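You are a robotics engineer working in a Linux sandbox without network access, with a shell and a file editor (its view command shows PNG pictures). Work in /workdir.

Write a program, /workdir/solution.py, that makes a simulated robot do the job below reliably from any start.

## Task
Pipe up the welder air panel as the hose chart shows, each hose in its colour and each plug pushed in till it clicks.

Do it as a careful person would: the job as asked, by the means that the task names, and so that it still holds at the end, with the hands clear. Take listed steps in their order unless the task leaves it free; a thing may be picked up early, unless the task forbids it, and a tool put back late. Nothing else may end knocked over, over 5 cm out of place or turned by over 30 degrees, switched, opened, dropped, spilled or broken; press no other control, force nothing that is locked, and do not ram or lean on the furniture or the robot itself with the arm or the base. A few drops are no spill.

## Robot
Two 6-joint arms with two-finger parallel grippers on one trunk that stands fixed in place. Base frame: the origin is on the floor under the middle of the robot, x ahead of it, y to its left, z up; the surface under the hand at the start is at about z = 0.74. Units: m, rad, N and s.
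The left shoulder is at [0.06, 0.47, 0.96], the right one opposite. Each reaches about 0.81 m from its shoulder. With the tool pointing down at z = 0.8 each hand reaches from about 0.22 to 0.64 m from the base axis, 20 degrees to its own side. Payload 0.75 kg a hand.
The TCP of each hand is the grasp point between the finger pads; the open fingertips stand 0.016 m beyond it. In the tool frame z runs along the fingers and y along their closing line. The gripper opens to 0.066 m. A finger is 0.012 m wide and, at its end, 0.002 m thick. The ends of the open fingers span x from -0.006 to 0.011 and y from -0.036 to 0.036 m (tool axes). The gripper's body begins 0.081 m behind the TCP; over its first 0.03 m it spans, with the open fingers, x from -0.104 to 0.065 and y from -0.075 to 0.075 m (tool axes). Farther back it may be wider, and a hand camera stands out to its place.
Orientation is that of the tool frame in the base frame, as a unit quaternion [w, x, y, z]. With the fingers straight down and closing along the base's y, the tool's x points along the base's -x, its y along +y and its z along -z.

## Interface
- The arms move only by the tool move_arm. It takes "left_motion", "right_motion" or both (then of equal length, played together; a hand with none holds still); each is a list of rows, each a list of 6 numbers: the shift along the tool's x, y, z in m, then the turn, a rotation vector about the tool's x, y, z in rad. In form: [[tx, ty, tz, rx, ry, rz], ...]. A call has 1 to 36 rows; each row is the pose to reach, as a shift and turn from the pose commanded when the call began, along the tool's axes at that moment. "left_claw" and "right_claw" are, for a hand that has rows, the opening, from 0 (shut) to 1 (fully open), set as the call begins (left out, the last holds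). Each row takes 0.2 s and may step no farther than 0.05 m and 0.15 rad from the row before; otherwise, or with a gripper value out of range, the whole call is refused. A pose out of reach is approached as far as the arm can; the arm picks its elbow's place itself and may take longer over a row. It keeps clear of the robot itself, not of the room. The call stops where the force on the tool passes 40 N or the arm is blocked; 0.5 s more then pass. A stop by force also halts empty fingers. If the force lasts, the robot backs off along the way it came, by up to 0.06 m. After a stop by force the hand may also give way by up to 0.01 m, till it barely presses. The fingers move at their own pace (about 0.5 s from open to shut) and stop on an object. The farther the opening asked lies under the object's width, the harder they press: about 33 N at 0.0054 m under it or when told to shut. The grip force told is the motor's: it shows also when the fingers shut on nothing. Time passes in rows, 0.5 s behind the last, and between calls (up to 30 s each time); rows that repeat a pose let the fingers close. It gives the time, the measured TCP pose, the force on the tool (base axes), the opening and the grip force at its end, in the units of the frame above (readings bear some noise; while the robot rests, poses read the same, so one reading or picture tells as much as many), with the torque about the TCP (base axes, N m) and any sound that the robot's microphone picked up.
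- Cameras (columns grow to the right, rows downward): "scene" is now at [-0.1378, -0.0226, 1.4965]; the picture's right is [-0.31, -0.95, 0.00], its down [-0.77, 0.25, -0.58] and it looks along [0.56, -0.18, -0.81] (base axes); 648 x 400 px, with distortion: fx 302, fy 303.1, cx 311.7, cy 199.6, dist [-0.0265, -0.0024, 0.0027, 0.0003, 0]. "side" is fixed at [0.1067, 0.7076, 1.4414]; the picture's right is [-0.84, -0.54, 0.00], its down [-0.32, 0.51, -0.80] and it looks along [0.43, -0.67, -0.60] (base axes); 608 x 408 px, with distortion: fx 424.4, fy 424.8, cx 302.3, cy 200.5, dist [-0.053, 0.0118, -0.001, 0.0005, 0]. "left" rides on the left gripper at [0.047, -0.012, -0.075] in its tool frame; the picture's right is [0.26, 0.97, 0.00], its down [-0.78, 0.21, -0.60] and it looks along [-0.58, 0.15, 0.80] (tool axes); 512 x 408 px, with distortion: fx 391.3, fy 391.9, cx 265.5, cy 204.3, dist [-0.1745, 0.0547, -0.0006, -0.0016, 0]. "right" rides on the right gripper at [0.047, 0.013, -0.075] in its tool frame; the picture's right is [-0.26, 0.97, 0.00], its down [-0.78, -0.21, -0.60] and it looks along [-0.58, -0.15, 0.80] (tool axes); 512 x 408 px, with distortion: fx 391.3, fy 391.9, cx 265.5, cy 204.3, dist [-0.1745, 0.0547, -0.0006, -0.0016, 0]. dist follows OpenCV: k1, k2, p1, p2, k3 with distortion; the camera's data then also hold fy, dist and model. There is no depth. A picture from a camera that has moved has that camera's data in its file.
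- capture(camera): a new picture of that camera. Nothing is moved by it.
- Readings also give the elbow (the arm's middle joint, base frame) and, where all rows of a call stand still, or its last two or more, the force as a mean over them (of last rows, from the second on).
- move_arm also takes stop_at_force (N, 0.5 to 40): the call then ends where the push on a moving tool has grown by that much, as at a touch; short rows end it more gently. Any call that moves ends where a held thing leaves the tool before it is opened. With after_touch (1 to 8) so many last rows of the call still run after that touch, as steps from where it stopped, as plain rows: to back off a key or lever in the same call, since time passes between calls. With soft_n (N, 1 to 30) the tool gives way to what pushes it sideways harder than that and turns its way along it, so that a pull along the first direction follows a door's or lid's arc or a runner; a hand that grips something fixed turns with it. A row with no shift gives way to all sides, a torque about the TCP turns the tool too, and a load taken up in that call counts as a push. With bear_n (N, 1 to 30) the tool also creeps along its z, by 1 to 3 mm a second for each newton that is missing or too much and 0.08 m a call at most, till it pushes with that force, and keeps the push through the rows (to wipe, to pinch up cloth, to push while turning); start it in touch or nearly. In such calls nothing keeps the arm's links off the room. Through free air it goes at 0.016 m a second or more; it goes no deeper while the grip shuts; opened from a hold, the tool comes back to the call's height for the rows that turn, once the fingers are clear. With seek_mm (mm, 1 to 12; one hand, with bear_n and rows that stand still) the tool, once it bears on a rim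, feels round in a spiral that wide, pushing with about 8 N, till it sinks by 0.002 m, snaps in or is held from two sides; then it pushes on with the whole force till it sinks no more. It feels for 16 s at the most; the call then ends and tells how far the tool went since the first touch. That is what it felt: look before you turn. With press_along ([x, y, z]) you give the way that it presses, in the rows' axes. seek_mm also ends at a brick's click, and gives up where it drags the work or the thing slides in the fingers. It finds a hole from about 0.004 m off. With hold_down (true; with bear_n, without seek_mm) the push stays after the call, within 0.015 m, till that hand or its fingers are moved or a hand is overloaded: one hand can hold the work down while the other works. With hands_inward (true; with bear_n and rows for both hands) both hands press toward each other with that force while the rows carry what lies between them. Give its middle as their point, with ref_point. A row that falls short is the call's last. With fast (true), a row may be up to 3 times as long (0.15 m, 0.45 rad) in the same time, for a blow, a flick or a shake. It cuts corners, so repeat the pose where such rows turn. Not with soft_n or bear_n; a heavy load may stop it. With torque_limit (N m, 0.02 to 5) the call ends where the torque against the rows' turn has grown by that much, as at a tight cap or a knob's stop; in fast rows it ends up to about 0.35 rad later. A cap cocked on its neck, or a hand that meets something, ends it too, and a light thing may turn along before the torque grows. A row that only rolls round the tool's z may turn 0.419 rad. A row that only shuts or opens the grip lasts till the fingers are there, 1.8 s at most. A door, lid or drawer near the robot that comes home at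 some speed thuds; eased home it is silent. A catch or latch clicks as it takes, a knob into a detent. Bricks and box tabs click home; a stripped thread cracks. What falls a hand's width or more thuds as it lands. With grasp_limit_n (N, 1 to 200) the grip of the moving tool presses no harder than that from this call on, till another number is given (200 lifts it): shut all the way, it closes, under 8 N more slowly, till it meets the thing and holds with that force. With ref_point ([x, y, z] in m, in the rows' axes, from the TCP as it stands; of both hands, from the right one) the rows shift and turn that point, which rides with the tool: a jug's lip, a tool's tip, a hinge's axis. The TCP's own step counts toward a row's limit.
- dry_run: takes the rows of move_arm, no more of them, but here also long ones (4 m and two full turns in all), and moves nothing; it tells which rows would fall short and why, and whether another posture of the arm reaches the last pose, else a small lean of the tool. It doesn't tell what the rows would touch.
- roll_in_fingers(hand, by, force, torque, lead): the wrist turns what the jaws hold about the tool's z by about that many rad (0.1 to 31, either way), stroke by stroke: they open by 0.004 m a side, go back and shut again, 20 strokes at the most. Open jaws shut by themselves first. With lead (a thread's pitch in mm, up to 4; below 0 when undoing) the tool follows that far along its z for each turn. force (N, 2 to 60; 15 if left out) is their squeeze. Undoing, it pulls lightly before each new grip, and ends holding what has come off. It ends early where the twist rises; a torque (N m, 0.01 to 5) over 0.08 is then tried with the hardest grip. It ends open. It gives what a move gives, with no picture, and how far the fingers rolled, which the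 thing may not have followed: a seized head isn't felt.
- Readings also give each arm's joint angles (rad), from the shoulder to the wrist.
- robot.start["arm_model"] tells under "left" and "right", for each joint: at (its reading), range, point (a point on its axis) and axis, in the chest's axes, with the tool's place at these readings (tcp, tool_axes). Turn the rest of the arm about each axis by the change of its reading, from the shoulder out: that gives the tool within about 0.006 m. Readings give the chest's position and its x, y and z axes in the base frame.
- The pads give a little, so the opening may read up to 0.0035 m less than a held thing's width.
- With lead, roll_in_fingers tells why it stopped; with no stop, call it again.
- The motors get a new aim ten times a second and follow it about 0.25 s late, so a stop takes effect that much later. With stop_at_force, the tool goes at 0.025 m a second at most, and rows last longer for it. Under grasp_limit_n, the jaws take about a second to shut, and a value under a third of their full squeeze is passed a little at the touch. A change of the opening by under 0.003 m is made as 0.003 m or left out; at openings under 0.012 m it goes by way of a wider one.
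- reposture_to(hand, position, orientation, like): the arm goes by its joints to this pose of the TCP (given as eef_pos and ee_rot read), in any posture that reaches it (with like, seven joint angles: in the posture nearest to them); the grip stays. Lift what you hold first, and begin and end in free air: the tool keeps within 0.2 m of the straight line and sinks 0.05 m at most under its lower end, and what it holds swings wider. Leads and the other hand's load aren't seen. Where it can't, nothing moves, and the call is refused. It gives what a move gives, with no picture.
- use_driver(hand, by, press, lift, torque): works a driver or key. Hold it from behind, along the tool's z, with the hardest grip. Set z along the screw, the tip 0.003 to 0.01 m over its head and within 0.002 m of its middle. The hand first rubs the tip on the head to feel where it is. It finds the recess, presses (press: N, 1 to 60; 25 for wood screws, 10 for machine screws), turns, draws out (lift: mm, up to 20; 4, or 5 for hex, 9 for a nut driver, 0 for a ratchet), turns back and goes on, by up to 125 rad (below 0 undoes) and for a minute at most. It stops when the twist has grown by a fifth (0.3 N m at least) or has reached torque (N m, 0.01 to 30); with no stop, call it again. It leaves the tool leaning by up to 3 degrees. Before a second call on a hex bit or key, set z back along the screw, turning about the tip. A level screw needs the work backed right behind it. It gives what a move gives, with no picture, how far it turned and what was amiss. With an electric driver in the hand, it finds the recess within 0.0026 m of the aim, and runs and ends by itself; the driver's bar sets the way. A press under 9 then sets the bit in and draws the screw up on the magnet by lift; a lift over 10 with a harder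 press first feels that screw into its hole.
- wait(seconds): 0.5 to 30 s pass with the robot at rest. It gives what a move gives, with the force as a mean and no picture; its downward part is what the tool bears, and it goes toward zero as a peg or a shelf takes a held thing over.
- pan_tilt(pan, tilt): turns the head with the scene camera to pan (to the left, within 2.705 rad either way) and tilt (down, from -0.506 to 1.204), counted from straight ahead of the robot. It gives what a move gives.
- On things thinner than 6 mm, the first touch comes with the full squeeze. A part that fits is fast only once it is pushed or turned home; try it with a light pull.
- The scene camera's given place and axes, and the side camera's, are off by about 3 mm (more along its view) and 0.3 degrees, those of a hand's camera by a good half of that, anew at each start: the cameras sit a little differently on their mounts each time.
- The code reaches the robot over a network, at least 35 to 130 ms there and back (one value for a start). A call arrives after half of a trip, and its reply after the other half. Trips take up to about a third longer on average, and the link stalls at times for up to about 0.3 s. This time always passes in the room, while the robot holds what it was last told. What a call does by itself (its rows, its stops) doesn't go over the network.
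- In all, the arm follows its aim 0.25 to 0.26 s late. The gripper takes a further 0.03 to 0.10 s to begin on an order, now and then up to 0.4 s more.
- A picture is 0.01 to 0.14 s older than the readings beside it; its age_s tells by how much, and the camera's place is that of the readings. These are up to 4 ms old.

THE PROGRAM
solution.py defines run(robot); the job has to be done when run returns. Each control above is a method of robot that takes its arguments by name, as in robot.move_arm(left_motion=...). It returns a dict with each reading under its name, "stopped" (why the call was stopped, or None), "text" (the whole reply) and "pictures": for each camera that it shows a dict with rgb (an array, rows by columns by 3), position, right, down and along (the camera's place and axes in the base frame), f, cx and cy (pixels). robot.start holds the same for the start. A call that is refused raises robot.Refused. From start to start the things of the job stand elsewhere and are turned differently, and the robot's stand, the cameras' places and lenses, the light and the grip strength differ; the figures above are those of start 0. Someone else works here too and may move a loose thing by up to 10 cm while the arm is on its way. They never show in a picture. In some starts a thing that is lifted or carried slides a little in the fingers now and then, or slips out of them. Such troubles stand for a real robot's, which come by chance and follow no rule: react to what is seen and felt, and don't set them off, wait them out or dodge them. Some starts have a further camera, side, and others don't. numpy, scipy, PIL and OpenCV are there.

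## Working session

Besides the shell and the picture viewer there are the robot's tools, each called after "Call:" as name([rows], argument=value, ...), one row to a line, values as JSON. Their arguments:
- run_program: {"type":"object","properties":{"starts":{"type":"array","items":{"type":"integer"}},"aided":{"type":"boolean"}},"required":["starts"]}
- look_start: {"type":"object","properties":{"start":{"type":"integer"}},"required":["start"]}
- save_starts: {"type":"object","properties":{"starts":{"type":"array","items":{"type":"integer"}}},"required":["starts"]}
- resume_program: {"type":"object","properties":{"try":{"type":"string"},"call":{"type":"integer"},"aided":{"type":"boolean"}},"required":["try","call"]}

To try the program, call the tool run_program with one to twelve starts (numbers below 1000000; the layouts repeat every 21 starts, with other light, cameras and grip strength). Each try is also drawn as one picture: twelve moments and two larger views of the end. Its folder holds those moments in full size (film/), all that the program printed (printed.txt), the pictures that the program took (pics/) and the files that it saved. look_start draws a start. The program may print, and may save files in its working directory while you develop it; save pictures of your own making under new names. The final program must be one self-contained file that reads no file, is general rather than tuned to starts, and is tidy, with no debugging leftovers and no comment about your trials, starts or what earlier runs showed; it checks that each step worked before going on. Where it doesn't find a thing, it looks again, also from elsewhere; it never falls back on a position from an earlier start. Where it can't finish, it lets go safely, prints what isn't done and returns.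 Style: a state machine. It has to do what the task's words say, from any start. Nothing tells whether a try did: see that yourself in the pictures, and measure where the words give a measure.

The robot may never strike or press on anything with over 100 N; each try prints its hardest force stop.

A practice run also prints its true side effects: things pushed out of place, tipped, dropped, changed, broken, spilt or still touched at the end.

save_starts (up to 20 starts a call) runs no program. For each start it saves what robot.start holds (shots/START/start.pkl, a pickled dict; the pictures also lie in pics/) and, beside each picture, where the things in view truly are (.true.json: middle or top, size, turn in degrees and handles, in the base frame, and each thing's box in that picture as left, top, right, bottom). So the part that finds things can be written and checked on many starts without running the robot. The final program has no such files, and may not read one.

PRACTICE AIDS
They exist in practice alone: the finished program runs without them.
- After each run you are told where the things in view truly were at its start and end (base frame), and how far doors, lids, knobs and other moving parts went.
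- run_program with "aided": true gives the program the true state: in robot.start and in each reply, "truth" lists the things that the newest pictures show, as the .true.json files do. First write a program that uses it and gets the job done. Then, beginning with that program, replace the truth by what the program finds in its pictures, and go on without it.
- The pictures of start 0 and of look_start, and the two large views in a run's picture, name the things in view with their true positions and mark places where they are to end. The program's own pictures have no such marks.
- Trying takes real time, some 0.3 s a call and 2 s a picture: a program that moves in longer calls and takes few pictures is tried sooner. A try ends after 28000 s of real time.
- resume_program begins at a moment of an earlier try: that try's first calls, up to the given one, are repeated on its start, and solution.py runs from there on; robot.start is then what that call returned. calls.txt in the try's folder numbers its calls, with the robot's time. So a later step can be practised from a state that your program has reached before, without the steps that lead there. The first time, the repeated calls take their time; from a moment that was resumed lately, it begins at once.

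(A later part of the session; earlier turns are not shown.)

```bash
cd /workdir/dev; cat t.sh; for s in 122 123 124 125 126 127 128 129 130 131 132 133; do echo $s snap $(grep -c -i snap ../runs/028_start$s/trace.txt) pop $(grep -c -i 'pop' ../runs/028_start$s/trace.txt) thud $(grep -c -i 'thud' ../runs/028_start$s/trace.txt); done; ./t.sh 028_start126 | cut -c1-220 | awk 'length>0' | tail -n 230 | head -150
```

```text
#!/bin/bash
python tr.py "$@" | sed 's/\]o0/]/; s/ \[[0-9]* [a-z]* [-0-9.]* s[0-9.]*\]//g' | cut -c1-150
122 snap 17 pop 1 thud 0
123 snap 16 pop 0 thud 0
124 snap 16 pop 0 thud 0
125 snap 17 pop 1 thud 0
126 snap 22 pop 7 thud 1
127 snap 18 pop 2 thud 0
128 snap 20 pop 4 thud 0
129 snap 18 pop 2 thud 0
130 snap 16 pop 0 thud 1
131 snap 18 pop 2 thud 0
132 snap 17 pop 1 thud 0
133 snap 20 pop 4 thud 0
red1 t=44 #21 l 0.00 c0.1 at [-137 342 7]/21/2 s0.99 leash 97 >[-140 488 8] g4.8
black5 t=79 #39 l 0.25 c1.8 at [-56 -24 7]/4/1 s0.97 leash 109 >[-140 328 8] g5.1
yellow9 t=115 #59 r 0.00 c0.0 at [-42 -235 8]/0/0 s0.98 leash 97 >[-140 -72 8] g4.4
blue13 t=149 #78 r 0.55 r-0.06 c0.5 at [-117 -347 7]/-15/0 s0.95 >[-48 -355 8] g14.6 {-0.6,-0.4>16.2 f32/15!}
blue14 t=185 #110 r 0.55 c0.4 at [-104 -402 7]/-55/-1 s0.90 g14.6 {0.0,-0.6>19.9 f58/18 STOP! STOP}
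red12 t=229 #144 r 0.55 c0.0 at [-123 -187 8]/-9/0 s0.96 >[-32 -133 8]o1 g14.6 {0.4,-0.7>16.2 f41/17!}
red15 t=266 #176 r 0.65 r-0.06 k-0.2 o32 c2.8 at [-34 -146 8]/23/0 s0.99 g15.0 {0.4,0.6>15.8 f32/12!}
yellow9 t=306 #206 r 0.45 r0.06 k0.2 o32 c2.7 at [-114 -115 7]/51/1 s1.01 >[-40 -153 8] g15.0 {-0.3,0.1>17.4 f41/18 STOP!}
 RECALL yellow11 t=359 #247
yellow9 t=369 #251 r 0.65 c0.2 at [-14 -63 51]/2/-2 s0.84 RECALLED g14.6 {?,?>-24.3 f30/-6 pop}
 SET_DOWN yellow9 t=380 #262 [none]
yellow9 t=401 #273 r 0.00 c0.0 at [-82 -126 8]/20/1 s1.00 leash 103 >[-140 -72 8] g4.8 [none]
 !t=438 #295 plan: there is no room for the fingers [none]
 !t=450 #299 plan: there is no room for the fingers
 !t=460 #301 plan: there is no room for the fingers [none]
 !t=474 #307 plan: there is no room for the fingers
 !t=483 #311 plan: there is no room for the fingers [none]
yellow9 t=491 #313 r 0.00 c0.1 at [-139 -110 8]/5/2 s0.98 leash 109 >[-140 -72 8] g4.8 [none]
 !t=535 #338 plan: there is no room for the fingers [none]
yellow9 t=556 #345 r 0.00 c0.0 at [-140 -182 7]/-25/0 s0.96 leash 103 >[-140 -72 8] g4.8 [none]
 !t=596 #370 plan: there is no room for the fingers
 !t=596 #370 plan: there is no room for the fingers [none]
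yellow9 t=612 #374 r 0.00 c0.6 at [-128 -140 7]/-14/0 s0.99 leash 67 >[-140 -72 8] g4.8 [none]
 !t=652 #399 plan: there is no room for the fingers [none]
 !t=668 #405 plan: there is no room for the fingers
 !t=674 #407 plan: there is no room for the fingers [none] x2
yellow9 t=715 #422 r 0.00 c0.0 at [-131 -96 7]/2/0 s1.00 leash 91 >[-140 -72 8] g4.8 [none]
yellow11 t=770 #452 r 0.55 c38.5 at [-152 -61 7]/19/1 s1.01 >[-40 -81 8] g14.6 {0.4,0.5>14.9 f32/15!} [none]
 RECALL yellow9 t=812 #488 [none] [none]
yellow11 t=825 #492 r 0.55 c0.0 at [-12 -171 50]/1/-1 s0.90 RECALLED g14.6 {?,?>5.4 f22/-12 pop}
 SET_DOWN yellow11 t=835 #502 [none]
yellow11 t=848 #509 r 0.00 c0.4 at [-129 -128 7]/-6/1 s0.98 leash 73 >[-140 -72 8] g4.8 [none]
yellow11 t=899 #539 r 0.55 c38.4 at [-134 -81 8]/8/1 s1.01 >[-32 -91 8] g14.6 {0.7,-0.4>15.1 f32/15!} [none]
 RECALL yellow9 t=947 #579 [none] [none]
yellow11 t=958 #583 r 0.55 c0.0 at [-13 -171 50]/1/-1 s0.89 RECALLED g14.6 {?,?>6.3 f22/-14 pop}
 SET_DOWN yellow11 t=968 #593 [none]
yellow9 t=982 #600 r 0.55 c0.1 at [-129 -153 7]/-19/-0 s0.97 >[-71 -193 8] g14.6 {-0.1,-0.0>16.9 f41/17! STOP} [none]
 RECALL yellow11 t=1034 #638 [none]
yellow9 t=1043 #642 r 0.55 r0.24 c0.5 at [-13 -63 51]/1/-2 s0.86 RECALLED g14.3 {?,?>-23.6 f30/-2 pop}
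 SET_DOWN yellow9 t=1054 #653 [none]
yellow11 t=1074 #662 r 0.55 c31.9 at [-142 -271 8]/-39/-13 s0.76 >[-40 -81 8]
 !t=1074 #662 grasp: the fingers were held up [none]
yellow11 t=1093 #673 r 0.55 c31.9 at [-143 -272 8]/-38/-11 s0.80 >[-40 -81 8]
 !t=1093 #673 grasp: the fingers were held up [none]
yellow9 t=1109 #682 r 0.65 r0.06 c0.5 at [-127 -64 7]/14/1 s0.96 >[-71 -193 8] g15.0 {0.1,0.1>16.8 f50/18!}
 RECALL yellow11 t=1149 #717 [none]
yellow11 t=1159 #719 r 0.65 r-0.12 o21 c30.6 at [-139 -278 5]/-35/-15 s0.75
 !t=1159 #719 grasp: the fingers were held up
 RECALL yellow11 t=1171 #728 [none] x2
yellow11 t=1196 #736 r 0.55 c31.9 at [-145 -276 9]/-68/-19 s0.81
 !t=1196 #736 grasp: the fingers were held up [none]
green8 t=1219 #747 l 0.65 r0.06 c3.2 at [-106 51 7]/-22/0 s0.96 >[-39 69 8]o1 g15.0 {0.3,-0.7>18.1 f41/16! STOP} [none]
 RECALL green10 t=1255 #780 [none]
green8 t=1270 #786 r 0.65 r0.24 c1.0 at [-14 -21 51]/-0/-1 s0.87 RECALLED g14.3 {?,?>7.4 f22/-19 pop}
 SET_DOWN green8 t=1280 #796 [none]
yellow4 t=1301 #805 l 0.00 c0.8 at [-171 123 6]/19/2 s1.01 leash 67 >[-140 392 8] g4.4 [none]
green8 t=1335 #824 l 0.00 c0.0 at [-127 -8 7]/-2/-1 s0.99 leash 103 >[-140 112 8] g3.4 [none]
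green8 t=1362 #841 l 0.65 c2.3 at [-136 89 8]/4/5 s0.98 >[-55 89 8]o1 g15.0 {0.6,0.0>14.9 f24/19!} [none]
 RECALL green10 t=1403 #876 [none]
green8 t=1418 #882 r 0.65 r0.24 c0.9 at [-15 -21 50]/1/-0 s0.87 RECALLED g14.6 {?,?>4.4 f22/-16 pop}
 SET_DOWN green8 t=1428 #892 [none] <#898   heard: thud> [none]
green8 t=1463 #909 l 0.25 c1.8 at [-27 6 8]/-5/1 s0.96 leash 109 >[-140 112 8] g0.0
 !t=1463 #909 grasp: the fingers closed to 0.0 mm [none]
green8 t=1486 #926 l 0.00 c2.9 at [-24 59 7]/-30/1 s1.00 leash 121 >[-140 112 8] g4.4 [none]
green10 t=1542 #957 l 0.00 c0.0 at [-91 336 7]/71/1 s0.98 leash 91 >[-140 88 8] g4.1 [none]
green8 t=1573 #975 l 0.65 o21 c7.6 at [-75 157 8]/38/2 s1.00 >[-71 109 8]o1 g14.6 {-0.5,-0.2>16.0 f24/17!} [none]
green10 t=1615 #1009 l 0.75 k-0.2 o49 c16.4 at [-24 106 6]/31/1 s0.86 g15.0
 SET_DOWN green10 t=1624 #1018 [none]
 RECALL green10 t=1650 #1030 [none]
green8 t=1658 #1034 r 0.65 r0.24 c0.9 at [-14 -21 51]/1/-1 s0.87 RECALLED g14.3 {?,?>-29.7 f30/-5 pop}
 SET_DOWN green8 t=1668 #1045 [none]
green8 t=1689 #1054 l 0.00 c0.1 at [-109 14 7]/-15/1 s0.99 leash 109 >[-140 112 8] g4.1 [none]
green10 t=1749 #1086 l 0.25 c1.0 at [-32 10 7]/-46/-1 s0.97 leash 85 >[-140 88 8] g0.0
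 !t=1749 #1086 grasp: the fingers closed to 0.0 mm [none]
green10 t=1809 #1118 r 0.00 c0.6 at [-123 -204 7]/-124/-1 s0.81 leash 85 >[-140 72 8] g4.4 [none]
green8 t=1836 #1134 r 0.45 r0.12 k0.2 o32 c7.2 at [-163 -3 6]/-52/0 s0.98 >[-28 49 8]o1 g15.0 {0.0,0.4>16.8 f50/20 STOP STOP! STOP} [none]
green10 t=1876 #1167 r 0.75 r-0.06 c1.5 at [-108 68 9]/77/-12 s0.91 g15.0 {-0.4,-0.0>19.5 f58/13 STOP}
green10 t=1919 #1200 r 0.55 c0.0 at [-13 -117 49]/1/-1 s0.81 g15.0 {?,?>17.7 f45/11!} [none]
black6 t=1947 #1217 l 0.65 r0.12 c1.4 at [-142 291 7]/-1/1 s0.81 >[-71 193 8] g15.0 {-0.1,0.1>18.6 f50/18 STOP!} [none]
black5 t=1989 #1250 l 0.55 c0.1 at [-149 247 7]/72/-7 s0.78 g15.0 {-0.4,0.5>16.7 f24/13!} [none]
yellow4 t=2033 #1284 l b-1 0.75 o21 c7.3 at [-135 339 8]/-10/1 s0.93 >[-63 291 8]o1 g14.3 {0.1,0.3>17.3 f32/15!} [none]
yellow7 t=2070 #1312 l 0.65 c0.5 at [-89 304 8]/43/1 s0.98 g14.6 {0.7,-0.9>15.6 f24/15!} [none]
blue0 t=2108 #1342 l 0.55 r-0.06 o21 c8.3 at [-162 203 7]/2/1 s0.95 >[-55 241 8] g15.0 {-0.8,-0.2>15.9 f32/18!} [none]
blue3 t=2144 #1372 l 0.65 r0.12 k0.2 o32 c5.0 at [-39 268 7]/-19/0 s0.96 g15.0 {0.3,-0.4>16.7 f32/14!} [none]
red1 t=2183 #1404 l b-1 0.65 r0.06 c2.4 at [-120 501 7]/26/1 s0.96 >[-71 439 8]o1 g15.0 {0.1,-0.1>15.5 f24/14!} [none]
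red2 t=2219 #1433 l 0.55 c0.3 at [-118 493 6]/68/1 s1.00 g14.6 {0.0,0.0>17.0 f41/16! STOP}
 INSPECT  t=2249 #1460 [
```

View /workdir/runs/028_start126/film.png

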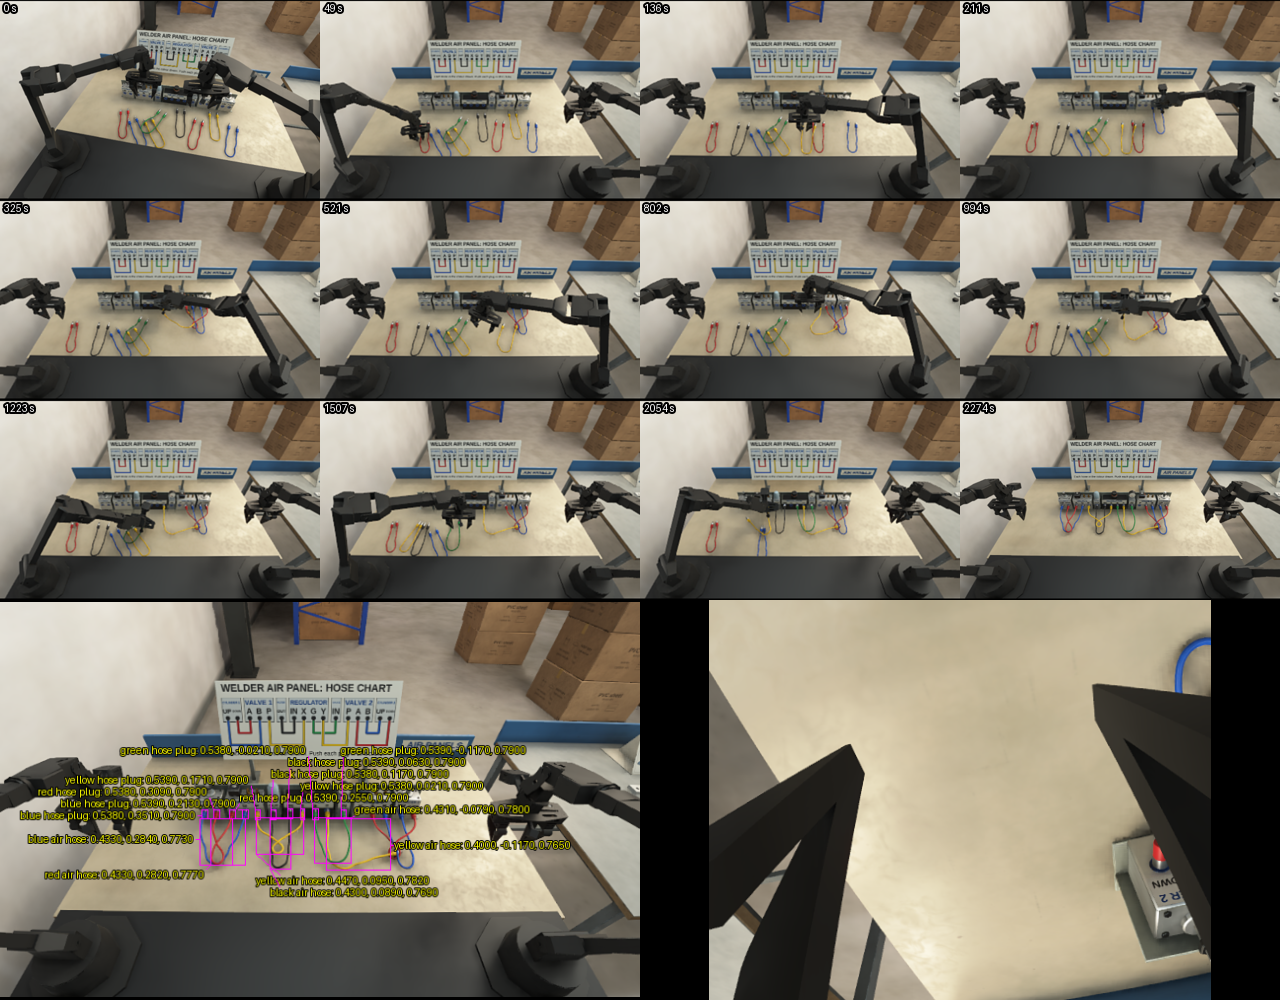

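```bash
cd /workdir; cat src/d_plan.py | head -290
```

```text
# ---------------------------------------------------------------- planning a grasp

# The point of a plug's axis by which it is held, and where that lies in tool axes.
GRIP_STATION, GRIP = -7 * MM, np.array([2 * MM, 0, 12.4 * MM])
# The fingers' opening around a plug that rolls about, one that lies still, one in a tight spot, and a hose there.
WIDE_OPENING, GRIP_OPENING, TIGHT_OPENING, HOSE_OPENING = 44 * MM, 27 * MM, 21 * MM, 17 * MM
# What the opening reads when the fingers press on a sleeve.
GRIP_GAP = 14.5 * MM
# The height of a plug's axis as it is carried over the others.
CARRY_Z = TABLE_Z + 85 * MM
RIGID = 2.0


def hold(axis, tilt, roll=0.0):
    """The tool's axes over a thing that points along axis, the fingers leaning forward by tilt."""
    return upright(axis) @ turn([roll, 0, 0]) @ turn([0, -tilt, 0]) @ np.diag([-1.0, 1, -1])


def backed(tool, distance):
    return shifted(tool, -distance * tool[:3, 2])


def grip_pose(plug, tilt, roll=0.0, skew=0.0):
    axes = turn(UP * skew) @ hold(plug.axis, tilt, roll)
    return pose(axes, plug.at(GRIP_STATION) - axes @ GRIP)


def port_pose(panel, port, held, depth, roll):
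    """The tool's pose that has the held plug on the port's axis, its tip this deep inside."""
    axes = panel.frame[:3, :3] @ turn([roll, 0, 0]) @ held.axes().T
    return pose(axes, panel.ports[port] + depth * panel.inward - axes @ held.at(TIP))


def park_pose(arm):
    return pose(hold(AHEAD, 0), (0.30, 0.47 * arm.side, 0.97))


def raised(arm, tool, height, branch):
    """The tool's pose at this height, its wrist drawn toward the shoulder as far as the arm's reach demands."""
    high = shifted(tool, (height - tool[2, 3]) * UP)
    away = unit((high[:3, 3] - arm.chain.shoulder) * [1, 1, 0])
    options = [pose(turn(lean * np.cross(away, UP)) @ high[:3, :3], high[:3, 3] - 0.25 * lean * away)
               for lean in np.arange(0, 0.55, 0.06)]
    costs = [strain(arm, [option], branch) + 2 * index for index, option in enumerate(options)]
    return options[np.argmin(costs)] if min(costs) < np.inf else tool


def view_pose(arm, point, distance, yaw=0.0):
    """An easy pose from which the hand's camera sees a point from this distance, after what it costs."""
    sight = place(arm.mount, distance * unit(np.array([0, -0.16, 1])))
    options = []
    for tilt, roll in itertools.product((-0.2, 0, 0.2), np.linspace(-0.45, 0.45, 7)):
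        axes = hold(heading(yaw), tilt, roll)
        tool = pose(axes, point - axes @ sight)
        options.append((strain(arm, [tool], 1) + (tilt / 0.2) ** 2 + (roll / 0.3) ** 2, tool))
    return min(options, key=lambda option: option[0])


def strain(arm, tools, branch):
    """How awkward the worst of these poses is for the arm."""
    worst = 0.0
    for tool in tools:
        joints = arm.solve(tool, branch)
        if joints is None:
            return np.inf
        excess = [(0.5 - abs(joints[4])) / 0.12, (1.15 - joints[2]) / 0.22, (abs(joints[3]) - 1.7) / 0.4,
                  (abs(joints[5]) - 2.4) / 0.3, (joints[1] - 1.05) / 0.08, (joints[2] - 2.6) / 0.15,
                  (tool[2, 3] < 0.87) * (0.25 - backed(tool, 0.1)[0, 3]) / 0.01, (0.24 - tool[0, 3]) / 0.01]
        worst = max(worst, np.sum(np.maximum(excess, 0) ** 2))
    return worst


def balls(points, radius, weight):
    """Obstacles as rows of (x, y, z, radius, how bad a touch is)."""
    return np.column_stack([points, np.tile([radius, weight], (len(points), 1))])


def panel_balls(panel):
    profile = [(0, -0.03), (0, -0.015), (0, 0), (0, 0.015), (0, 0.03), (0, 0.048), (0.008, 0.065), (0.008, 0.083),
               (0.008, 0.1), (0.03, 0.1), (0.06, 0.1), (0.13, 0.15), (0.13, 0.2), (0.13, 0.25)]
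    points = [(x, y, z) for x, z in profile for y in np.arange(-0.385, 0.386, 0.007)]
    points += itertools.product(np.arange(0.01, PANEL_DEPTH, 0.01), (-0.39, 0.39), np.arange(-0.045, 0.1, 0.015))
    return balls(place(panel.frame, points), 0.0, RIGID)


def plug_balls(plug, seated):
    body = balls([plug.at(along * MM) for along in (-15, -8, 0, 8)], PLUG_RADIUS, RIGID if seated else 0.8)
    lengths = np.arange(-24, -85, -6) * MM
    strand = plug.seam + lengths[:, None] * plug.axis
    strand[:, 2] = np.maximum(strand[:, 2] - 5 * (lengths - BOOT_END) ** 2, TABLE_Z + 3 * MM)
    nipple = balls([plug.at(along * MM) for along in (18, 25)], 3.5 * MM, 0.8)
    return np.vstack([body, nipple, balls(strand, 3.5 * MM, 0.25)])


def hovering_balls(strand):
    """The traced hose of a seated plug, which gives way the more, the farther it is from the boot."""
    rows = balls(strand[:, :3], HOSE_RADIUS, 0)
    rows[:, 4] = np.interp(np.arange(1, len(rows) + 1) * HOSE_STEP, (0.025, 0.05, 0.08), (1.9, 1, 0.3))
    return rows


def crowding(tool, opening, obstacles):
    """How badly the gripper meets the obstacles, or catches them, when it closes on a plug from this opening."""
    x, y, z = ((obstacles[:, :3] - tool[:3, 3]) @ tool[:3, :3]).T
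    y, rise = np.abs(y) - opening / 2, np.clip((17 * MM - z) / (67 * MM), 0, 1.5)
    edgewise = np.max([-3 * MM - 19 * MM * rise - x, x - 7 * MM - 13 * MM * rise, z - 17 * MM], axis=0)
    fingers = np.maximum(edgewise, y - 1.5 * MM - 28.5 * MM * rise)
    body = np.max([-0.104 - x, x - 0.065, y + opening / 2 - 0.075, z + 0.081], axis=0)
    clearance = np.minimum(fingers, body) - obstacles[:, 3]
    if np.any((clearance < 0.5 * MM) & (obstacles[:, 4] >= RIGID)):
        return np.inf
    caught = np.maximum(edgewise, y) < 2 * MM + np.minimum(obstacles[:, 3], HOSE_RADIUS)
    touches = obstacles[:, 4] * (np.clip(4 * MM - clearance, 0, 9 * MM) / (2.5 * MM)) ** 2
    return np.max(touches, initial=0) + min(caught @ np.where(obstacles[:, 3] > 0, 12, 4), 28)


def plan_insertion(arm, branch, held, panel, port, obstacles):
    """The best roll about the port's axis with which to push the held plug in, after its cost."""
    options = []
    for roll in np.linspace(-0.48, 0.48, 9):
        ready, home = (port_pose(panel, port, held, depth, roll) for depth in (-0.03, SEATED_DEPTH))
        cost = strain(arm, [ready, home, backed(home, 0.04)], branch) + (roll / 0.25) ** 2
        options.append((cost + crowding(home, TIGHT_OPENING, obstacles) if cost < np.inf else cost, roll))
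    return min(options)


class Grasp(typing.NamedTuple):
    """A way to take a plug; skew turns the fingers from its heading, and they turn it along as they close.

    With a leash, the fingers take the hose that far behind the sleeve, as if a plug lay there.
    """

    cost: float
    arm: Arm
    branch: int
    tilt: float
    roll: float
    skew: float
    opening: float
    target: Plug
    leash: float = 0.0

    @property
    def on_bench(self):
        return bool(self.target.at(GRIP_STATION)[2] < REST_Z + (14 if self.leash else 6) * MM)

    def pose(self):
        """The tool's pose; on the bench, the fingertips go down to just over it."""
        tool = grip_pose(self.target, self.tilt, self.roll, self.skew)
        if not self.on_bench:
            return shifted(tool, -11 * MM * UP) if self.leash else tool
        tips = [place(tool, (FINGER + [0, self.opening / 2, 0]) * [1, side, 1])[:, 2].min() for side in (-1, 1)]
        return shifted(tool, (TABLE_Z + 1.2 * MM - min(tips)) * UP)

    def way_in(self):
        """The poses by which the fingers come close, and those through which they then feel for the bench.

        In a tight spot they come down behind the sleeve and slide forward, so that they cannot land on a plug.
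        """
        tool, touching = self.pose(), (4, 1.5, -0.5) + (-2.5, -4) * self.on_bench
        if self.on_bench and not self.leash and self.opening < GRIP_OPENING:
            coming = [shifted(tool, MM * (up * UP - back * self.target.axis)) for back, up in ((44, 21), (22, 10), (6, 6))]
        else:
            coming, touching = [backed(tool, 0.025), backed(tool, 0.015)], (8,) + touching
        return coming, [backed(tool, back * MM) for back in touching]

    def costed(self, obstacles):
        """The same, with the cost of the arm's posture and of what is in the way."""
        tool = self.pose()
        cost = self.cost + crowding(tool, self.opening, obstacles)
        if cost < np.inf:
            cost += strain(self.arm, [tool, backed(tool, 0.04), shifted(tool, 0.07 * UP)], self.branch)
        return self._replace(cost=cost)


def plan_grasps(arms, plug, panel, port, obstacles, restless):
    """The ways to take the plug, each costed together with pushing it into its port."""
    lying = plug.seam[2] < TABLE_Z + 3 * PLUG_RADIUS
    rolls = np.linspace(-1, 1, 5) * (0.12 if lying else 0.48)
    skews = (0,) if panel.depth(plug, port) > 0 else (0, -0.2, 0.2, -0.4, 0.4, -0.6, 0.6)
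    openings = {WIDE_OPENING: 0, GRIP_OPENING: 3, TIGHT_OPENING: 5} if restless else {GRIP_OPENING: 0, TIGHT_OPENING: 1.5}
    nearby = obstacles[np.linalg.norm(obstacles[:, :2] - plug.seam[:2], axis=1) < 0.2]
    grasps = []
    for arm, branch, tilt in itertools.product(arms, (1, -1), np.arange(0.25, 0.86, 0.1)):
        held = plug.moved(np.linalg.inv(grip_pose(plug, tilt)))
        cost = min(plan_insertion(arm, branch, held, panel, port, obstacles)[0], 14)
        cost += ((tilt - 0.58) / 0.17) ** 2 + (branch < 0)
        for roll, skew, opening in itertools.product(rolls, skews, openings):
            extra = (roll / rolls[-1]) ** 2 + (skew / 0.17) ** 2 + openings[opening]
            grasps.append(Grasp(cost + extra, arm, branch, tilt, roll, skew, opening + 0.025 * abs(skew), plug).costed(nearby))
    return grasps


def leashes(arm, colour, spot, cost, leash, openings, obstacles):
    """The ways to take a hose at a spot, given as point and heading; the openings come in the order of their liking."""
    axis = heading(spot[3])
    target = Plug(colour, spot[:3] + (PLUG_RADIUS - HOSE_RADIUS) * UP - GRIP_STATION * axis, axis)
    nearby = obstacles[np.linalg.norm(obstacles[:, :2] - spot[:2], axis=1) < 0.3]
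    return [Grasp(cost + (tilt / 0.3) ** 2 + (skew / 0.3) ** 2 + 1.5 * rank, arm, 1, tilt, 0.0, skew,
                  opening + 0.012 * abs(skew), target, leash).costed(nearby)
            for tilt, skew, (rank, opening) in itertools.product((0, 0.25, 0.5), (0, -0.4, 0.4), enumerate(openings))]


def plan_leashes(arm, plug, strand, obstacles):
    """The ways to take the traced hose behind a plug, where it shows well."""
    grasps = []
    for index in range(3, len(strand)):
        along = index * HOSE_STEP
        doubt = np.interp(strand[index - 2:index + 1, 4].mean(), (0.2, 0.45), (20, 0))
        doubt += np.interp(strand[:index, 4].mean(), (0.2, 0.45), (10, 0)) + ((along - RELAY_LEASH) / 0.04) ** 2
        grasps += leashes(arm, plug.colour, strand[index - 1], doubt, along + GRIP_STATION - BOOT_END,
                          (GRIP_OPENING, HOSE_OPENING), obstacles)
    return grasps


def plan_fetches(arm, colour, spots, panel, obstacles):
    """The ways to take a stray hose at these spots, best where it is near the robot and far from the panel."""
    ahead, sideways, _ = panel.local(spots[:, :3]).T
    costs = (ahead - np.abs(sideways) / 2) / 0.015
    return [grasp for spot, cost in zip(spots, costs - costs.min()) for flip in (0, np.pi) for grasp in
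            leashes(arm, colour, spot + [0, 0, 0, flip], cost, MM, (WIDE_OPENING, GRIP_OPENING, HOSE_OPENING), obstacles)]


def centred(view, target, reach):
    """A leash's target, moved sideways by up to reach onto the hose as a close picture shows it."""
    axes, shifts = upright(target.axis), np.arange(-reach, reach + MM / 2, MM)
    points = target.at(GRIP_STATION) - (PLUG_RADIUS - HOSE_RADIUS) * UP + shifts[:, None] * axes[:, 1]
    yaws = np.full(len(shifts), np.arctan2(axes[1, 0], axes[0, 0]))
    shown = np.mean([ridge([view], target.colour, points + along * MM * axes[:, 0], yaws) for along in (-4, 0, 4)], axis=0)
    shown = ndimage.gaussian_filter1d(shown, 1.2, mode="nearest") - (0.4 * shifts / reach) ** 2
    return target.moved(pose(position=shifts[shown.argmax()] * axes[:, 1]))


def holding(held, plug, lift):
    """The tool's pose that has the held plug this far over the place of another."""
    axes = upright(plug.axis) @ held.axes().T
    return pose(axes, plug.seam + lift * UP - axes @ held.seam)


def laying(arm, plug):
    """The hold with which to lay a leashed plug down here: the present one, or with upright fingers if that is easier."""
    axes = hold(AHEAD, 0).T @ arm.held.axes().T
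    holds = (arm.held, arm.held.moved(pose(axes, GRIP - axes @ GRIP)))
    return min(holds, key=lambda held: strain(arm, [holding(held, plug, 0)], arm.branch))


def relay_path(arm, panel, goal, landing):
    """The poses that lift a hose clear of the bench, and lay it down with its plugs at goal and landing.

    The other plug hangs below and comes down first; the hand then draws back and aside.
    """
    plug, (back, lane, _) = arm.held.moved(arm.tool), panel.local(goal.seam)
    side = np.sign((landing.seam - goal.seam) @ panel.left)
    spots = [Plug(plug.colour, plug.seam - (panel.local(plug.seam)[0] + 0.1) * panel.inward, plug.axis)]
    spots += [lying(panel, plug.colour, back + ahead, lane + side * aside)
              for ahead, aside in ((0.07, 0.08), (0.08, 0.08), (0.06, 0.05), (0.03, 0.005), (0, 0))]
    held = laying(arm, goal)
    tools = [holding(held, spot, lift) for spot, lift in zip(spots, (0.27, 0.27, 0.175, 0.125, 0.065, 5 * MM))]
    return [shifted(arm.tool, 0.04 * UP)] + [raised(arm, tool, tool[2, 3], arm.branch) for tool in tools[:3]] + tools[3:]


# ---------------------------------------------------------------- planning the order

# The lanes in which a hose may be laid out of the way, how far from the panel its plugs then lie,
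# and how far behind the boot it is best held for that.
LANES, LANE_DISTANCE, RELAY_LEASH = np.arange(-0.5, 0.51, 0.04), 0.14, 0.08


class End:
    """One end of a hose: the port that it is meant for, and what is known of its plug.

    It is fresh while nothing was moved since it was seen, tried while it may stick in its port,
    and clicked from its latch's click until it is touched again or seen to be out.
    It is restless once it was seen to roll about, tangled once it was given up until its hose is laid anew,
    and recalled while it is to be pulled out of its port again.
    Snags are the setbacks since its hose was last laid anew, and attempts the points at which it was grasped.
    """

    def __init__(self, colour, port, panel):
        self.colour, self.port, self.partner = colour, port, None
        self.plug = lying(panel, colour, -0.12, Panel.SIDEWAYS[port])
        self.seated = self.fresh = self.tried = self.clicked = self.restless = self.tangled = self.recalled = False
        self.setbacks = self.snags = self.relays = self.restarts = self.pushes = self.doubts = self.looks = 0
        self.lost, self.attempts = True, []

    def __str__(self):
        return f"{self.colour} plug for port {self.port + 1}"

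    def see(self, plug):
        self.plug, self.lost, self.fresh = plug, False, True
```

```bash
cd /workdir; cat src/d_plan.py | tail -n +291
```

```text
    def set_back(self):
        self.setbacks, self.snags = self.setbacks + 1, self.snags + 1

    def reopen(self, pushes):
        """Takes a seated end up again, as one that was pushed so often in vain."""
        self.seated, self.fresh, self.tried, self.pushes = False, False, True, pushes

    def repeats(self, grasp):
        """How often it was grasped at about this point before."""
        point = grasp.target.at(GRIP_STATION)
        return sum(max(1 - np.linalg.norm(point - attempt) / 0.04, 0) for attempt in self.attempts)

    @property
    def expected(self):
        """Where to look for its plug: a lost one lies near the hose's other plug."""
        return self.partner.plug if self.lost and not self.partner.lost else self.plug

    @property
    def waiting(self):
        return not self.seated and self.setbacks <= PATIENCE


class Step(typing.NamedTuple):
    """How to begin a loose hose: this end's plug goes into a port or, without one, to a goal on the bench.

    The hose's other plug is expected to come to lie at landing.
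    """

    end: End
    port: typing.Optional[int]
    goal: Plug
    landing: Plug
    arm: typing.Optional[Arm] = None


def lying(panel, colour, ahead, sideways, yaw=0.0):
    """A plug on the bench, placed in the panel's frame."""
    return Plug(colour, np.append(place(panel.frame, (ahead, sideways, 0))[:2], REST_Z), turn(UP * yaw) @ panel.inward)


def trailing(panel, colour, port, spread, least=0.0):
    """How a hose's loose plug lies when it is this far to the left of the port that holds the other one."""
    distance = np.interp(abs(spread), (0.075, 0.135, 0.18), (0.028, 0.075, 0.15))
    yaw = np.sign(spread) * np.interp(abs(spread), (0.045, 0.1, 0.135, 0.18), (0, 0.52, 0.78, 1.2))
    return lying(panel, colour, -max(distance, least), Panel.SIDEWAYS[port] + spread, yaw)


def course(first, second):
    """Points of the bench over which the hose with these two plugs runs."""
    share = np.linspace(0, 1, 48)[:, None]
    weights = np.hstack([(1 - share) ** 3, 3 * (1 - share) ** 2 * share, 3 * (1 - share) * share ** 2, share ** 3])
    curves = [weights @ [first.seam, first.at(-leg), second.at(-leg), second.seam] for leg in np.arange(0.05, 0.3, 0.02)]
    curve = min(curves, key=lambda points: abs(np.linalg.norm(np.diff(points, axis=0), axis=1).sum() - HOSE_LENGTH))
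    return np.vstack([first.at(TIP), first.at(BARREL_END), curve, second.at(BARREL_END), second.at(TIP)])


def gaps(points, courses):
    """How near each course comes to these points, as seen from above."""
    return cdist(points[:, :2], np.vstack(courses)[:, :2]).min(0).reshape(len(courses), -1).min(1)


def closeness(points, courses, reach):
    """For each course, from 0 to 1, how near it comes to these points."""
    return np.clip(1 - gaps(points, courses) / reach, 0, 1) ** 2


def body(plug):
    return np.linspace(plug.at(SLEEVE_END), plug.at(TIP), 6)


def postures(arms, plug, rolls=(0.08,)):
    """The strain of holding the plug, for each of the arms' usual ways to do so, with the best of these rolls."""
    return np.array([min(strain(arm, [grip_pose(plug, tilt, -arm.side * roll)], branch) + (roll / 0.3) ** 2 for roll in rolls)
                     + (branch < 0) for arm in arms for tilt in (0.4, 0.6, 0.8) for branch in (1, -1)])


def port_postures(arms, panel, port):
    return postures(arms, panel.seated(None, port), (-0.3, 0, 0.24, 0.48))


def leash_strain(arm, plug, lifts):
    """The strain of holding the hose behind a plug at these heights."""
    tools = [grip_pose(plug.moved(pose(position=(BOOT_END - length) * plug.axis)), tilt)
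             for length in (0.045, RELAY_LEASH) for tilt in (0, 0.35)]
    return min(strain(arm, [shifted(tool, lift * UP) for lift in lifts], 1) for tool in tools)


def stretch(first, second):
    """How awkward it is to bring a plug from one place to another, from the postures at both."""
    return min(np.maximum(first, second).min(), 25)


class Planner:
    """Plans the order of the loose hoses, and which of them are first laid into another lane.

    A piped hose hovers over the bench, so no plug may come to be taken from under or close beside one.
    Each hose has a lie: its present one, or a lane. A choice names the lie of every loose hose.
    """

    def __init__(self, ends, panel, arms):
        self.panel, self.arms = panel, arms
        hoses = [(end, end.partner) for end in ends if end.port < end.partner.port]
        self.hoses = [hose for hose in hoses if all(end.waiting for end in hose)]
        self.lies = [[end.plug for end in hose] for hose in self.hoses]
        self.lies += [[lying(panel, None, -LANE_DISTANCE, lane + side * 0.012) for side in (1, -1)] for lane in LANES]
        begun = [hose for hose in hoses if hose not in self.hoses]
        piped = [[panel.seated(end.colour, end.port) for end in hose] for hose in self.hoses]
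        piped += [[end.plug for end in hose] for hose in begun]
        self.taken = np.array([[-1, -1]] * len(self.lies) + [[end.port for end in hose] for hose in self.hoses + begun])
        self.courses = [course(*plugs) for plugs in self.lies + piped]
        self.hovers = np.arange(len(self.courses)) >= len(self.lies)
        self.fixed = np.arange(len(self.lies) + len(self.hoses), len(self.courses))
        self.overlaps = np.array([closeness(points, self.courses, 0.04) for points in self.courses])
        self.in_port = [port_postures(arms, panel, port) for port in range(len(panel.ports))]
        self.in_lie = [[postures(arms, plug) for plug in lie] for lie in self.lies]
        self.on_leash = [[{arm: leash_strain(arm, plug, (0, 0.04 if plug.colour else 0.15)) for arm in arms} for plug in lie]
                         for lie in self.lies]
        for name in ("trailing", "at_foot", "routes", "relay", "order"):
            setattr(self, name, functools.cache(getattr(self, name)))

    def trailing(self, port, spread):
        plug = trailing(self.panel, None, port, spread)
        return plug, postures(self.arms, plug), closeness(body(plug), self.courses, 0.085)

    def at_foot(self, port, side):
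        """For each course, the share of the panel's foot to this side of a port at which it bars the fingers."""
        plugs = [lying(self.panel, None, -0.045, Panel.SIDEWAYS[port] + side * spread) for spread in (0.03, 0.06, 0.09, 0.12)]
        return np.mean([np.interp(gaps(body(plug), self.courses), (0.028, 0.048), (1, 0)) for plug in plugs], axis=0)

    def side(self, lie, first):
        """To which side of this one of its plugs the other one lies: 1 for left, -1 for right."""
        plug, other = self.lies[lie][first], self.lies[lie][1 - first]
        return 1 if (other.seam - plug.seam) @ upright(plug.axis)[:, 1] > 0 else -1

    def routes(self, index, lie):
        """The ways to begin a hose from a lie: steps, their own costs, and what each other course adds to them.

        The other plug slides forward in its lane, or rolls on to the panel's foot. If its port is on the
        far side of the first, the legs will cross, so the ports in between should be piped by then.
        """
        steps, costs, tables, panel = [], [], [], self.panel
        ports = sorted(end.port for end in self.hoses[index])
        inside = np.any((self.taken > ports[0]) & (self.taken < ports[1]), axis=1)
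        for (first, end), (port, other_port) in itertools.product(enumerate(self.hoses[index]), (ports, ports[::-1])):
            plug, other, side = self.lies[lie][first], self.lies[lie][1 - first], self.side(lie, first)
            apart, crossed = side * (other.seam - panel.ports[port]) @ panel.left, side * (other_port - port) > 0
            landing, on_landing, beside = self.trailing(port, side * np.interp(apart, (0, 0.2), (0.04, 0.13)).round(2))
            steps.append(Step(end, port, panel.seated(end.colour, port), Plug(end.colour, landing.seam, landing.axis)))
            cramped = np.clip(2 - np.linalg.norm(plug.seam - other.seam) / 0.017, 0, 1)
            remote = np.interp(panel.local(np.array([plug.seam, other.seam]))[:, 0].min(), (-0.27, -0.21), (18, 0))
            costs.append(stretch(self.in_lie[lie][first], self.in_port[port])
                         + stretch(on_landing, self.in_port[other_port])
                         + np.interp(apart, (-0.05, 0.025, 0.06, 0.12, 0.25, 0.5), (16, 7, 3, 0, 0, 10))
                         + crossed * (1.5 + 8 * inside.sum()) + cramped + remote
                         + (lie == index) * (3 * end.snags + 2 * end.lost + 20 * (end.tangled or end.partner.tangled)))
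            sweep = np.linspace(other.seam, landing.seam, 12)
            tables.append(closeness(body(plug), self.courses, 0.055) * np.where(self.hovers, 18, 5)
                          + beside * np.where(self.hovers, 14, 3)
                          + self.at_foot(port, side) * np.where(self.hovers, 9, 0.5)
                          + closeness(sweep, self.courses, 0.03) * np.where(self.hovers, 4, 2)
                          + self.overlaps[lie] * np.where(self.hovers, 2, 1) - 8 * crossed * inside)
        return steps, np.array(costs), np.array(tables)

    def relay(self, index, lie):
        """The best way to lay a hose into a lane, after its cost."""
        options = []
        for (first, end), arm in itertools.product(enumerate(self.hoses[index]), self.arms):
            second = int(self.side(index, first) > 0)
            goal, landing = (Plug(end.colour, self.lies[lie][k].seam, self.panel.inward) for k in (second, 1 - second))
            cost = 3 + 4 * end.relays + 0.5 * end.snags + 4 * end.tangled + np.linalg.norm(goal.seam - end.plug.seam) / 0.3
            cost += self.on_leash[index][first][arm] + self.on_leash[lie][second][arm]
            options.append((cost, Step(end, None, goal, landing, arm)))
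        return min(options, key=lambda option: option[0])

    def order(self, choice):
        """The cost of a choice with the best order of piping, and the step that this order begins with."""
        count = len(choice)
        each, subsets = np.arange(count), np.arange(2 ** count)
        done, costs = subsets >> each[:, None] & 1, []
        for index, lie in enumerate(choice):
            _, own, table = self.routes(index, lie)
            others = (each != index)[:, None]
            cost = table[:, choice] @ (others * (1 - done)) + table[:, len(self.lies) + each] @ (others * done)
            costs.append(np.where(done[index], np.inf, cost + (own + table[:, self.fixed].sum(1))[:, None]))
        costs, rest = np.array(costs), np.zeros(len(subsets))
        for _ in each:
            totals = costs + 0.99 * rest[subsets | 1 << each[:, None]][:, None]
            rest = np.append(totals.min((0, 1))[:-1], 0)
        index, first = np.unravel_index(totals[..., 0].argmin(), totals.shape[:2])

        moved = each != choice
        final, present = (self.overlaps[np.ix_(choice, lies)] * (1 - np.eye(count)) for lies in (choice, each))
        clashes = final[moved].sum() + np.minimum(present, present.T)[moved].sum()
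        relays = sum(self.relay(index, choice[index])[0] for index in each[moved])
        return rest[0] + relays + 5 * clashes, self.routes(index, choice[index])[0][first]

    def next_step(self):
        """Searches the choices, with one relay more each round, and gives the first step of the best."""
        count = len(self.hoses)
        best = tuple(range(count))
        beam = [best]
        for _ in range(min(count, 5)):
            wider = {choice[:index] + (lie,) + choice[index + 1:] for choice in beam for index in range(count)
                     for lie in range(count, len(self.lies)) if self.relay(index, lie)[0] < 30}
            beam = sorted(sorted(wider), key=lambda choice: self.order(choice)[0])[:10]
            best = min([best] + beam, key=lambda choice: self.order(choice)[0])
        moved = [index for index in range(count) if best[index] != index]
        if not moved:
            return self.order(best)[1]
        index = min(moved, key=lambda index: np.delete(self.overlaps[best[index], :count], index).sum())
        return self.relay(index, best[index])[1]


def plan_rest(arm, end, panel, arms, others, obstacles, chance):
    """A free place on the bench for the held plug.

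    With the hose's other plug in its port, it rolls back to the panel's foot the less, the farther it is swung aside.
    """
    home = port_postures(arms, panel, end.port)
    courses = [course(other.plug, other.partner.plug) for other in others]
    weights = [16 if other.seated or other.partner.seated else 5 for other in others]
    options = []
    for spread, least in itertools.product(np.arange(-0.18, 0.19, 0.01), (0.07, 0.1, 0.13)):
        if end.partner.seated:
            plug = trailing(panel, end.colour, end.partner.port, spread, least)
            cost = np.interp(abs(spread), (0, 0.05, 0.11, 0.16), (14, 6, 3, 0))
        else:
            plug = lying(panel, end.colour, -least, Panel.SIDEWAYS[end.port] + spread / 2)
            cost = (0.13 - least) / 0.015
        tool = holding(arm.held, plug, 2 * MM)
        cost += strain(arm, [tool, shifted(tool, 0.07 * UP)], arm.branch) + min(crowding(tool, 0.035, obstacles), 60)
        cost += stretch(postures(arms, plug), home) + closeness(body(plug), courses, 0.07) @ weights
        cost += abs((tool - arm.tool)[1, 3]) / 0.06 + min(end.setbacks, 3) * chance.random()
        options.append((cost, plug))
    return min(options, key=lambda option: option[0])[1]
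```

```bash
cd /workdir; awk '/t=306 /,/t=770 /' runs/028_start126/trace.txt | grep -v 'move r\|move l\|push tip\|feel err' | cut -c1-150 | head -190
```

```text
GRASP yellow9 t=306 #206 r b1 tilt 0.45 roll 0.06 skew 0.2 open 32 cost 2.7 at [-114 -115 7]/51/1 s1.01 land [-40 -153 8]/-24/0 s0.00 over 0
    grip gap 15.0 force 32.9
CARRY yellow9 t=315 #215 
  #217 look rings [9] held [2.6 0.0 -2.4] pitch 0.5 yaw 1.9 s 0.81 tip [-32.0 3.0 5.1]
ALIGN yellow9 t=320 #217 roll 0.12
  #221 look rings [7, 9] held [2.6 0.0 -2.0] pitch 0.3 yaw 2.1 s 0.82 tip [-9.5 0.9 1.0]
INSERT yellow9 t=326 #224 
PUSH yellow9 t=330 #228 
    #230 move_arm  stopped in row 5 (right hand): the force on the tool passed its limit at 40 N (the readings are from after the stop); the commanded
    #231 move_arm  heard: snap
RELEASE yellow9 t=335 #231 
    grip gap 23.8 force 0.0
    #234 reposture_to  
CHOOSE  t=339 #235 
FIND yellow11 t=339 #235 
  #237 look rings [10, 11] 
  #239 look rings [5, 6, 7, 8, 10] 
  #241 look rings [11] 
  #243 look rings [8, 10, 11] 
  #245 look rings [2, 3, 4, 5, 6, 7, 8] 
       4 yellow [-160 122 8]/34/2 s0.94  
       8 green [-88 95 8]/-25/-0 s0.92  
       10 green [-107 52 8]/-22/-0 s0.93  
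  #247 look rings [] 
      *11 yellow [-25 -241 8]/22/-2 s0.89  
CHOOSE  t=359 #247 
PLAN yellow11 t=359 #247 
RECALL yellow11 t=359 #247 
CHOOSE  t=359 #247 
FIND yellow9 t=359 #247 
  #249 look rings [7, 8, 10, 11] 
      NOTE port 9 yellow depth -0.2 s0.82
      *9 yellow [-12 -63 50]/2/0 s0.82  
       8 green [-88 95 8]/-22/1 s0.80  
       10 green [-107 51 8]/-21/2 s0.63  
CHOOSE  t=365 #249 
PLAN yellow9 t=365 #249 
APPROACH yellow9 t=365 #249 
  #251 look rings [7, 8, 10, 11] 
      NOTE port 9 yellow depth -2.3 s0.84
      *9 yellow [-14 -63 51]/2/-2 s0.84  
GRASP yellow9 t=369 #251 r b1 tilt 0.65 roll 0.00 skew 0.0 open 27 cost 0.2 at [-14 -63 51]/2/-2 s0.84 RECALLED
    grip gap 14.6 force 32.9
UNPLUG yellow9 t=375 #257 
    #261 move_arm  heard: pop
SET_DOWN yellow9 t=380 #262 
    grip gap 23.8 force 0.5
    laid [-130 -33 8]/1/0 s0.00
CHOOSE  t=387 #265 
FIND yellow9 t=387 #265 
  #267 look rings [5, 6, 7, 8, 9, 10, 11] 
      *9 yellow [-93 -116 8]/28/2 s0.89  
       10 green [-108 52 8]/-22/0 s0.83  
CHOOSE  t=389 #267 
PLAN yellow9 t=389 #267 
APPROACH yellow9 t=389 #267 
  #270 look rings [] 
      NOTE port 9 yellow none
      *9 yellow [-83 -126 8]/20/1 s0.98  
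CHOOSE  t=397 #271 
PLAN yellow9 t=397 #271 
APPROACH yellow9 t=397 #271 
  #273 look rings [] 
      NOTE port 9 yellow none
      *9 yellow [-82 -126 8]/20/1 s1.00  
GRASP yellow9 t=401 #273 r b1 tilt 0.00 roll 0.00 skew 0.0 open 27 cost 0.0 at [-82 -126 8]/20/1 s1.00 leash 103 land [-140 -72 8]/1/0 s0.00 over 0
    grip gap 4.8 force 33.0
RELAY yellow9 t=408 #281 
    grip gap 23.8 force 0.4
FIND yellow9 t=420 #285 
  #287 look rings [6, 7, 8, 9, 10, 11] 
       11 yellow [-139 -110 8]/5/2 s0.96  
       10 green [-107 51 8]/-25/-1 s0.63  
  #289 look rings [2, 3, 4, 5, 6, 7, 8, 9] 
       4 yellow [-160 122 8]/35/2 s0.98  
       8 green [-88 95 8]/-26/0 s0.95  
       10 green [-107 52 8]/-22/-0 s0.93  
  #291 look rings [9, 10, 11] 
      NOTE port 9 yellow none
       11 yellow [-139 -110 8]/5/3 s0.99  
  #293 look rings [6, 7, 8, 9, 10, 11] 
      *9 yellow [-139 -110 8]/5/2 s0.96  
       10 green [-107 51 8]/-23/-1 s0.79  
CHOOSE  t=434 #293 
FIND yellow11 t=434 #293 
  #295 look rings [7, 8, 9, 10, 11] 
      *11 yellow [-139 -110 8]/4/2 s0.97  
CHOOSE  t=438 #295 
PLAN yellow11 t=438 #295 
plan, yellow plug for port 12: there is no room for the fingers
RECOVER yellow11 t=438 #295 
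CHOOSE  t=438 #295 
FIND yellow11 t=438 #295 
  #297 look rings [5, 6, 7, 8, 9, 10] 
       9 yellow [-139 -110 8]/4/3 s0.99  
       8 green [-88 94 8]/-27/0 s0.84  
       10 green [-107 50 8]/-25/0 s0.93  
  #299 look rings [10, 11] 
      NOTE port 9 yellow none
      *11 yellow [-139 -110 8]/5/2 s0.99  
       10 green [-107 51 8]/-23/1 s0.78  
CHOOSE  t=450 #299 
PLAN yellow11 t=450 #299 
plan, yellow plug for port 12: there is no room for the fingers
RECOVER yellow11 t=450 #299 
CHOOSE  t=450 #299 
PLAN yellow9 t=450 #299 
PEER yellow9 t=450 #299 
  #301 look rings [5, 6, 7, 8, 9, 10, 11] 
      *9 yellow [-139 -110 8]/4/2 s0.97  
       8 green [-88 94 8]/-27/1 s0.73  
       10 green [-107 51 8]/-26/2 s0.85  
PLAN yellow9 t=460 #301 
plan, yellow plug for port 10: there is no room for the fingers
RECOVER yellow9 t=460 #301 
CHOOSE  t=460 #301 
FIND yellow11 t=460 #301 
  #303 look rings [6, 7, 8, 9, 10, 11] 
       9 yellow [-139 -110 8]/4/2 s0.96  
  #305 look rings [3, 4, 5, 6, 7, 8, 9, 10] 
       9 yellow [-139 -110 8]/4/2 s0.98  
       8 green [-89 94 8]/-27/1 s0.95  
       10 green [-108 51 8]/-25/1 s0.97  
  #307 look rings [11] 
      NOTE port 9 yellow none
      *11 yellow [-139 -110 8]/5/1 s0.83  
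CHOOSE  t=474 #307 
PLAN yellow11 t=474 #307 
plan, yellow plug for port 12: there is no room for the fingers
RECOVER yellow11 t=474 #307 
CHOOSE  t=474 #307 
FIND yellow11 t=474 #307 
  #309 look rings [9, 10, 11] 
       9 yellow [-139 -110 8]/5/2 s0.98  
  #311 look rings [6, 7, 8, 9, 10, 11] 
      *11 yellow [-139 -110 8]/4/2 s0.95  
       10 green [-107 51 8]/-25/-0 s0.72  
CHOOSE  t=483 #311 
PLAN yellow11 t=483 #311 
plan, yellow plug for port 12: there is no room for the fingers
RECOVER yellow11 t=483 #311 
CHOOSE  t=483 #311 
PLAN yellow9 t=483 #311 
APPROACH yellow9 t=483 #311 
  #313 look rings [] 
      NOTE port 9 yellow none
       11 yellow [-138 -110 8]/4/1 s0.97  
GRASP yellow9 t=491 #313 r b1 tilt 0.00 roll 0.00 skew 0.0 open 27 cost 0.1 at [-139 -110 8]/5/2 s0.98 leash 109 land [-140 -72 8]/1/0 s0.00 over 0
    grip gap 4.8 force 33.4
RELAY yellow9 t=500 #322 
    grip gap 23.8 force 0.4
FIND yellow9 t=511 #326 
  #328 look rings [6, 7, 8, 9, 10, 11] 
       4 yellow [-186 109 8]/135/5 s0.57  
       10 green [-107 52 8]/-21/1 s0.64  
  #330 look rings [2, 3, 4, 5, 6, 7, 8, 9] 
       4 yellow [-160 122 8]/34/2 s0.98  
       11 yellow [-140 -182 8]/-25/2 s0.98  
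       8 green [-88 95 8]/-25/-0 s0.92  
       10 green [-107 52 8]/-21/2 s0.95  
  #332 look rings [9, 10, 11] 
      NOTE port 9 yellow none
       11 yellow [-141 -181 8]/-25/1 s0.99  
  #334 look rings [6, 7, 8, 9, 10, 11] 
      *9 yellow [-141 -182 8]/-24/-0 s0.69  
       10 green [-107 52 8]/-21/1 s0.83  
CHOOSE  t=525 #334 
FIND yellow9 t=525 #334 
  #336 look rings [9, 10, 11] 
      *9 yellow [-141 -181 7]/-25/1 s0.98  
CHOOSE  t=529 #336 
PLAN yellow9 t=529 #336 
PEER yellow9 t=529 #336 
  #338 look rings [5, 6, 7, 8, 9, 10, 11] 
      *9 yellow [-141 -181 7]/-25/1 s0.97  
PLAN yellow9 t=535 #338 
plan, yellow plug for port 10: there is no room for the fingers
RECOVER yellow9 t=535 #338 
CHOOSE  t=535 #338 
FIND yellow9 t=535 #338 
  #340 look rings [10, 11] 
      NOTE port 9 yellow none
       11 yellow [-139 -273 8]/-23/5 s0.75  
      *9 yellow [-141 -181 7]/-25/1 s0.99  
CHOOSE  t=542 #340 
PLAN yellow11 t=542 #340 
APPROACH yellow11 t=542 #340 
  #342 look rings [] 
      NOTE port 9 yellow none
      *11 yellow [-138 -270 8]/-27/-12 s0.83  
```

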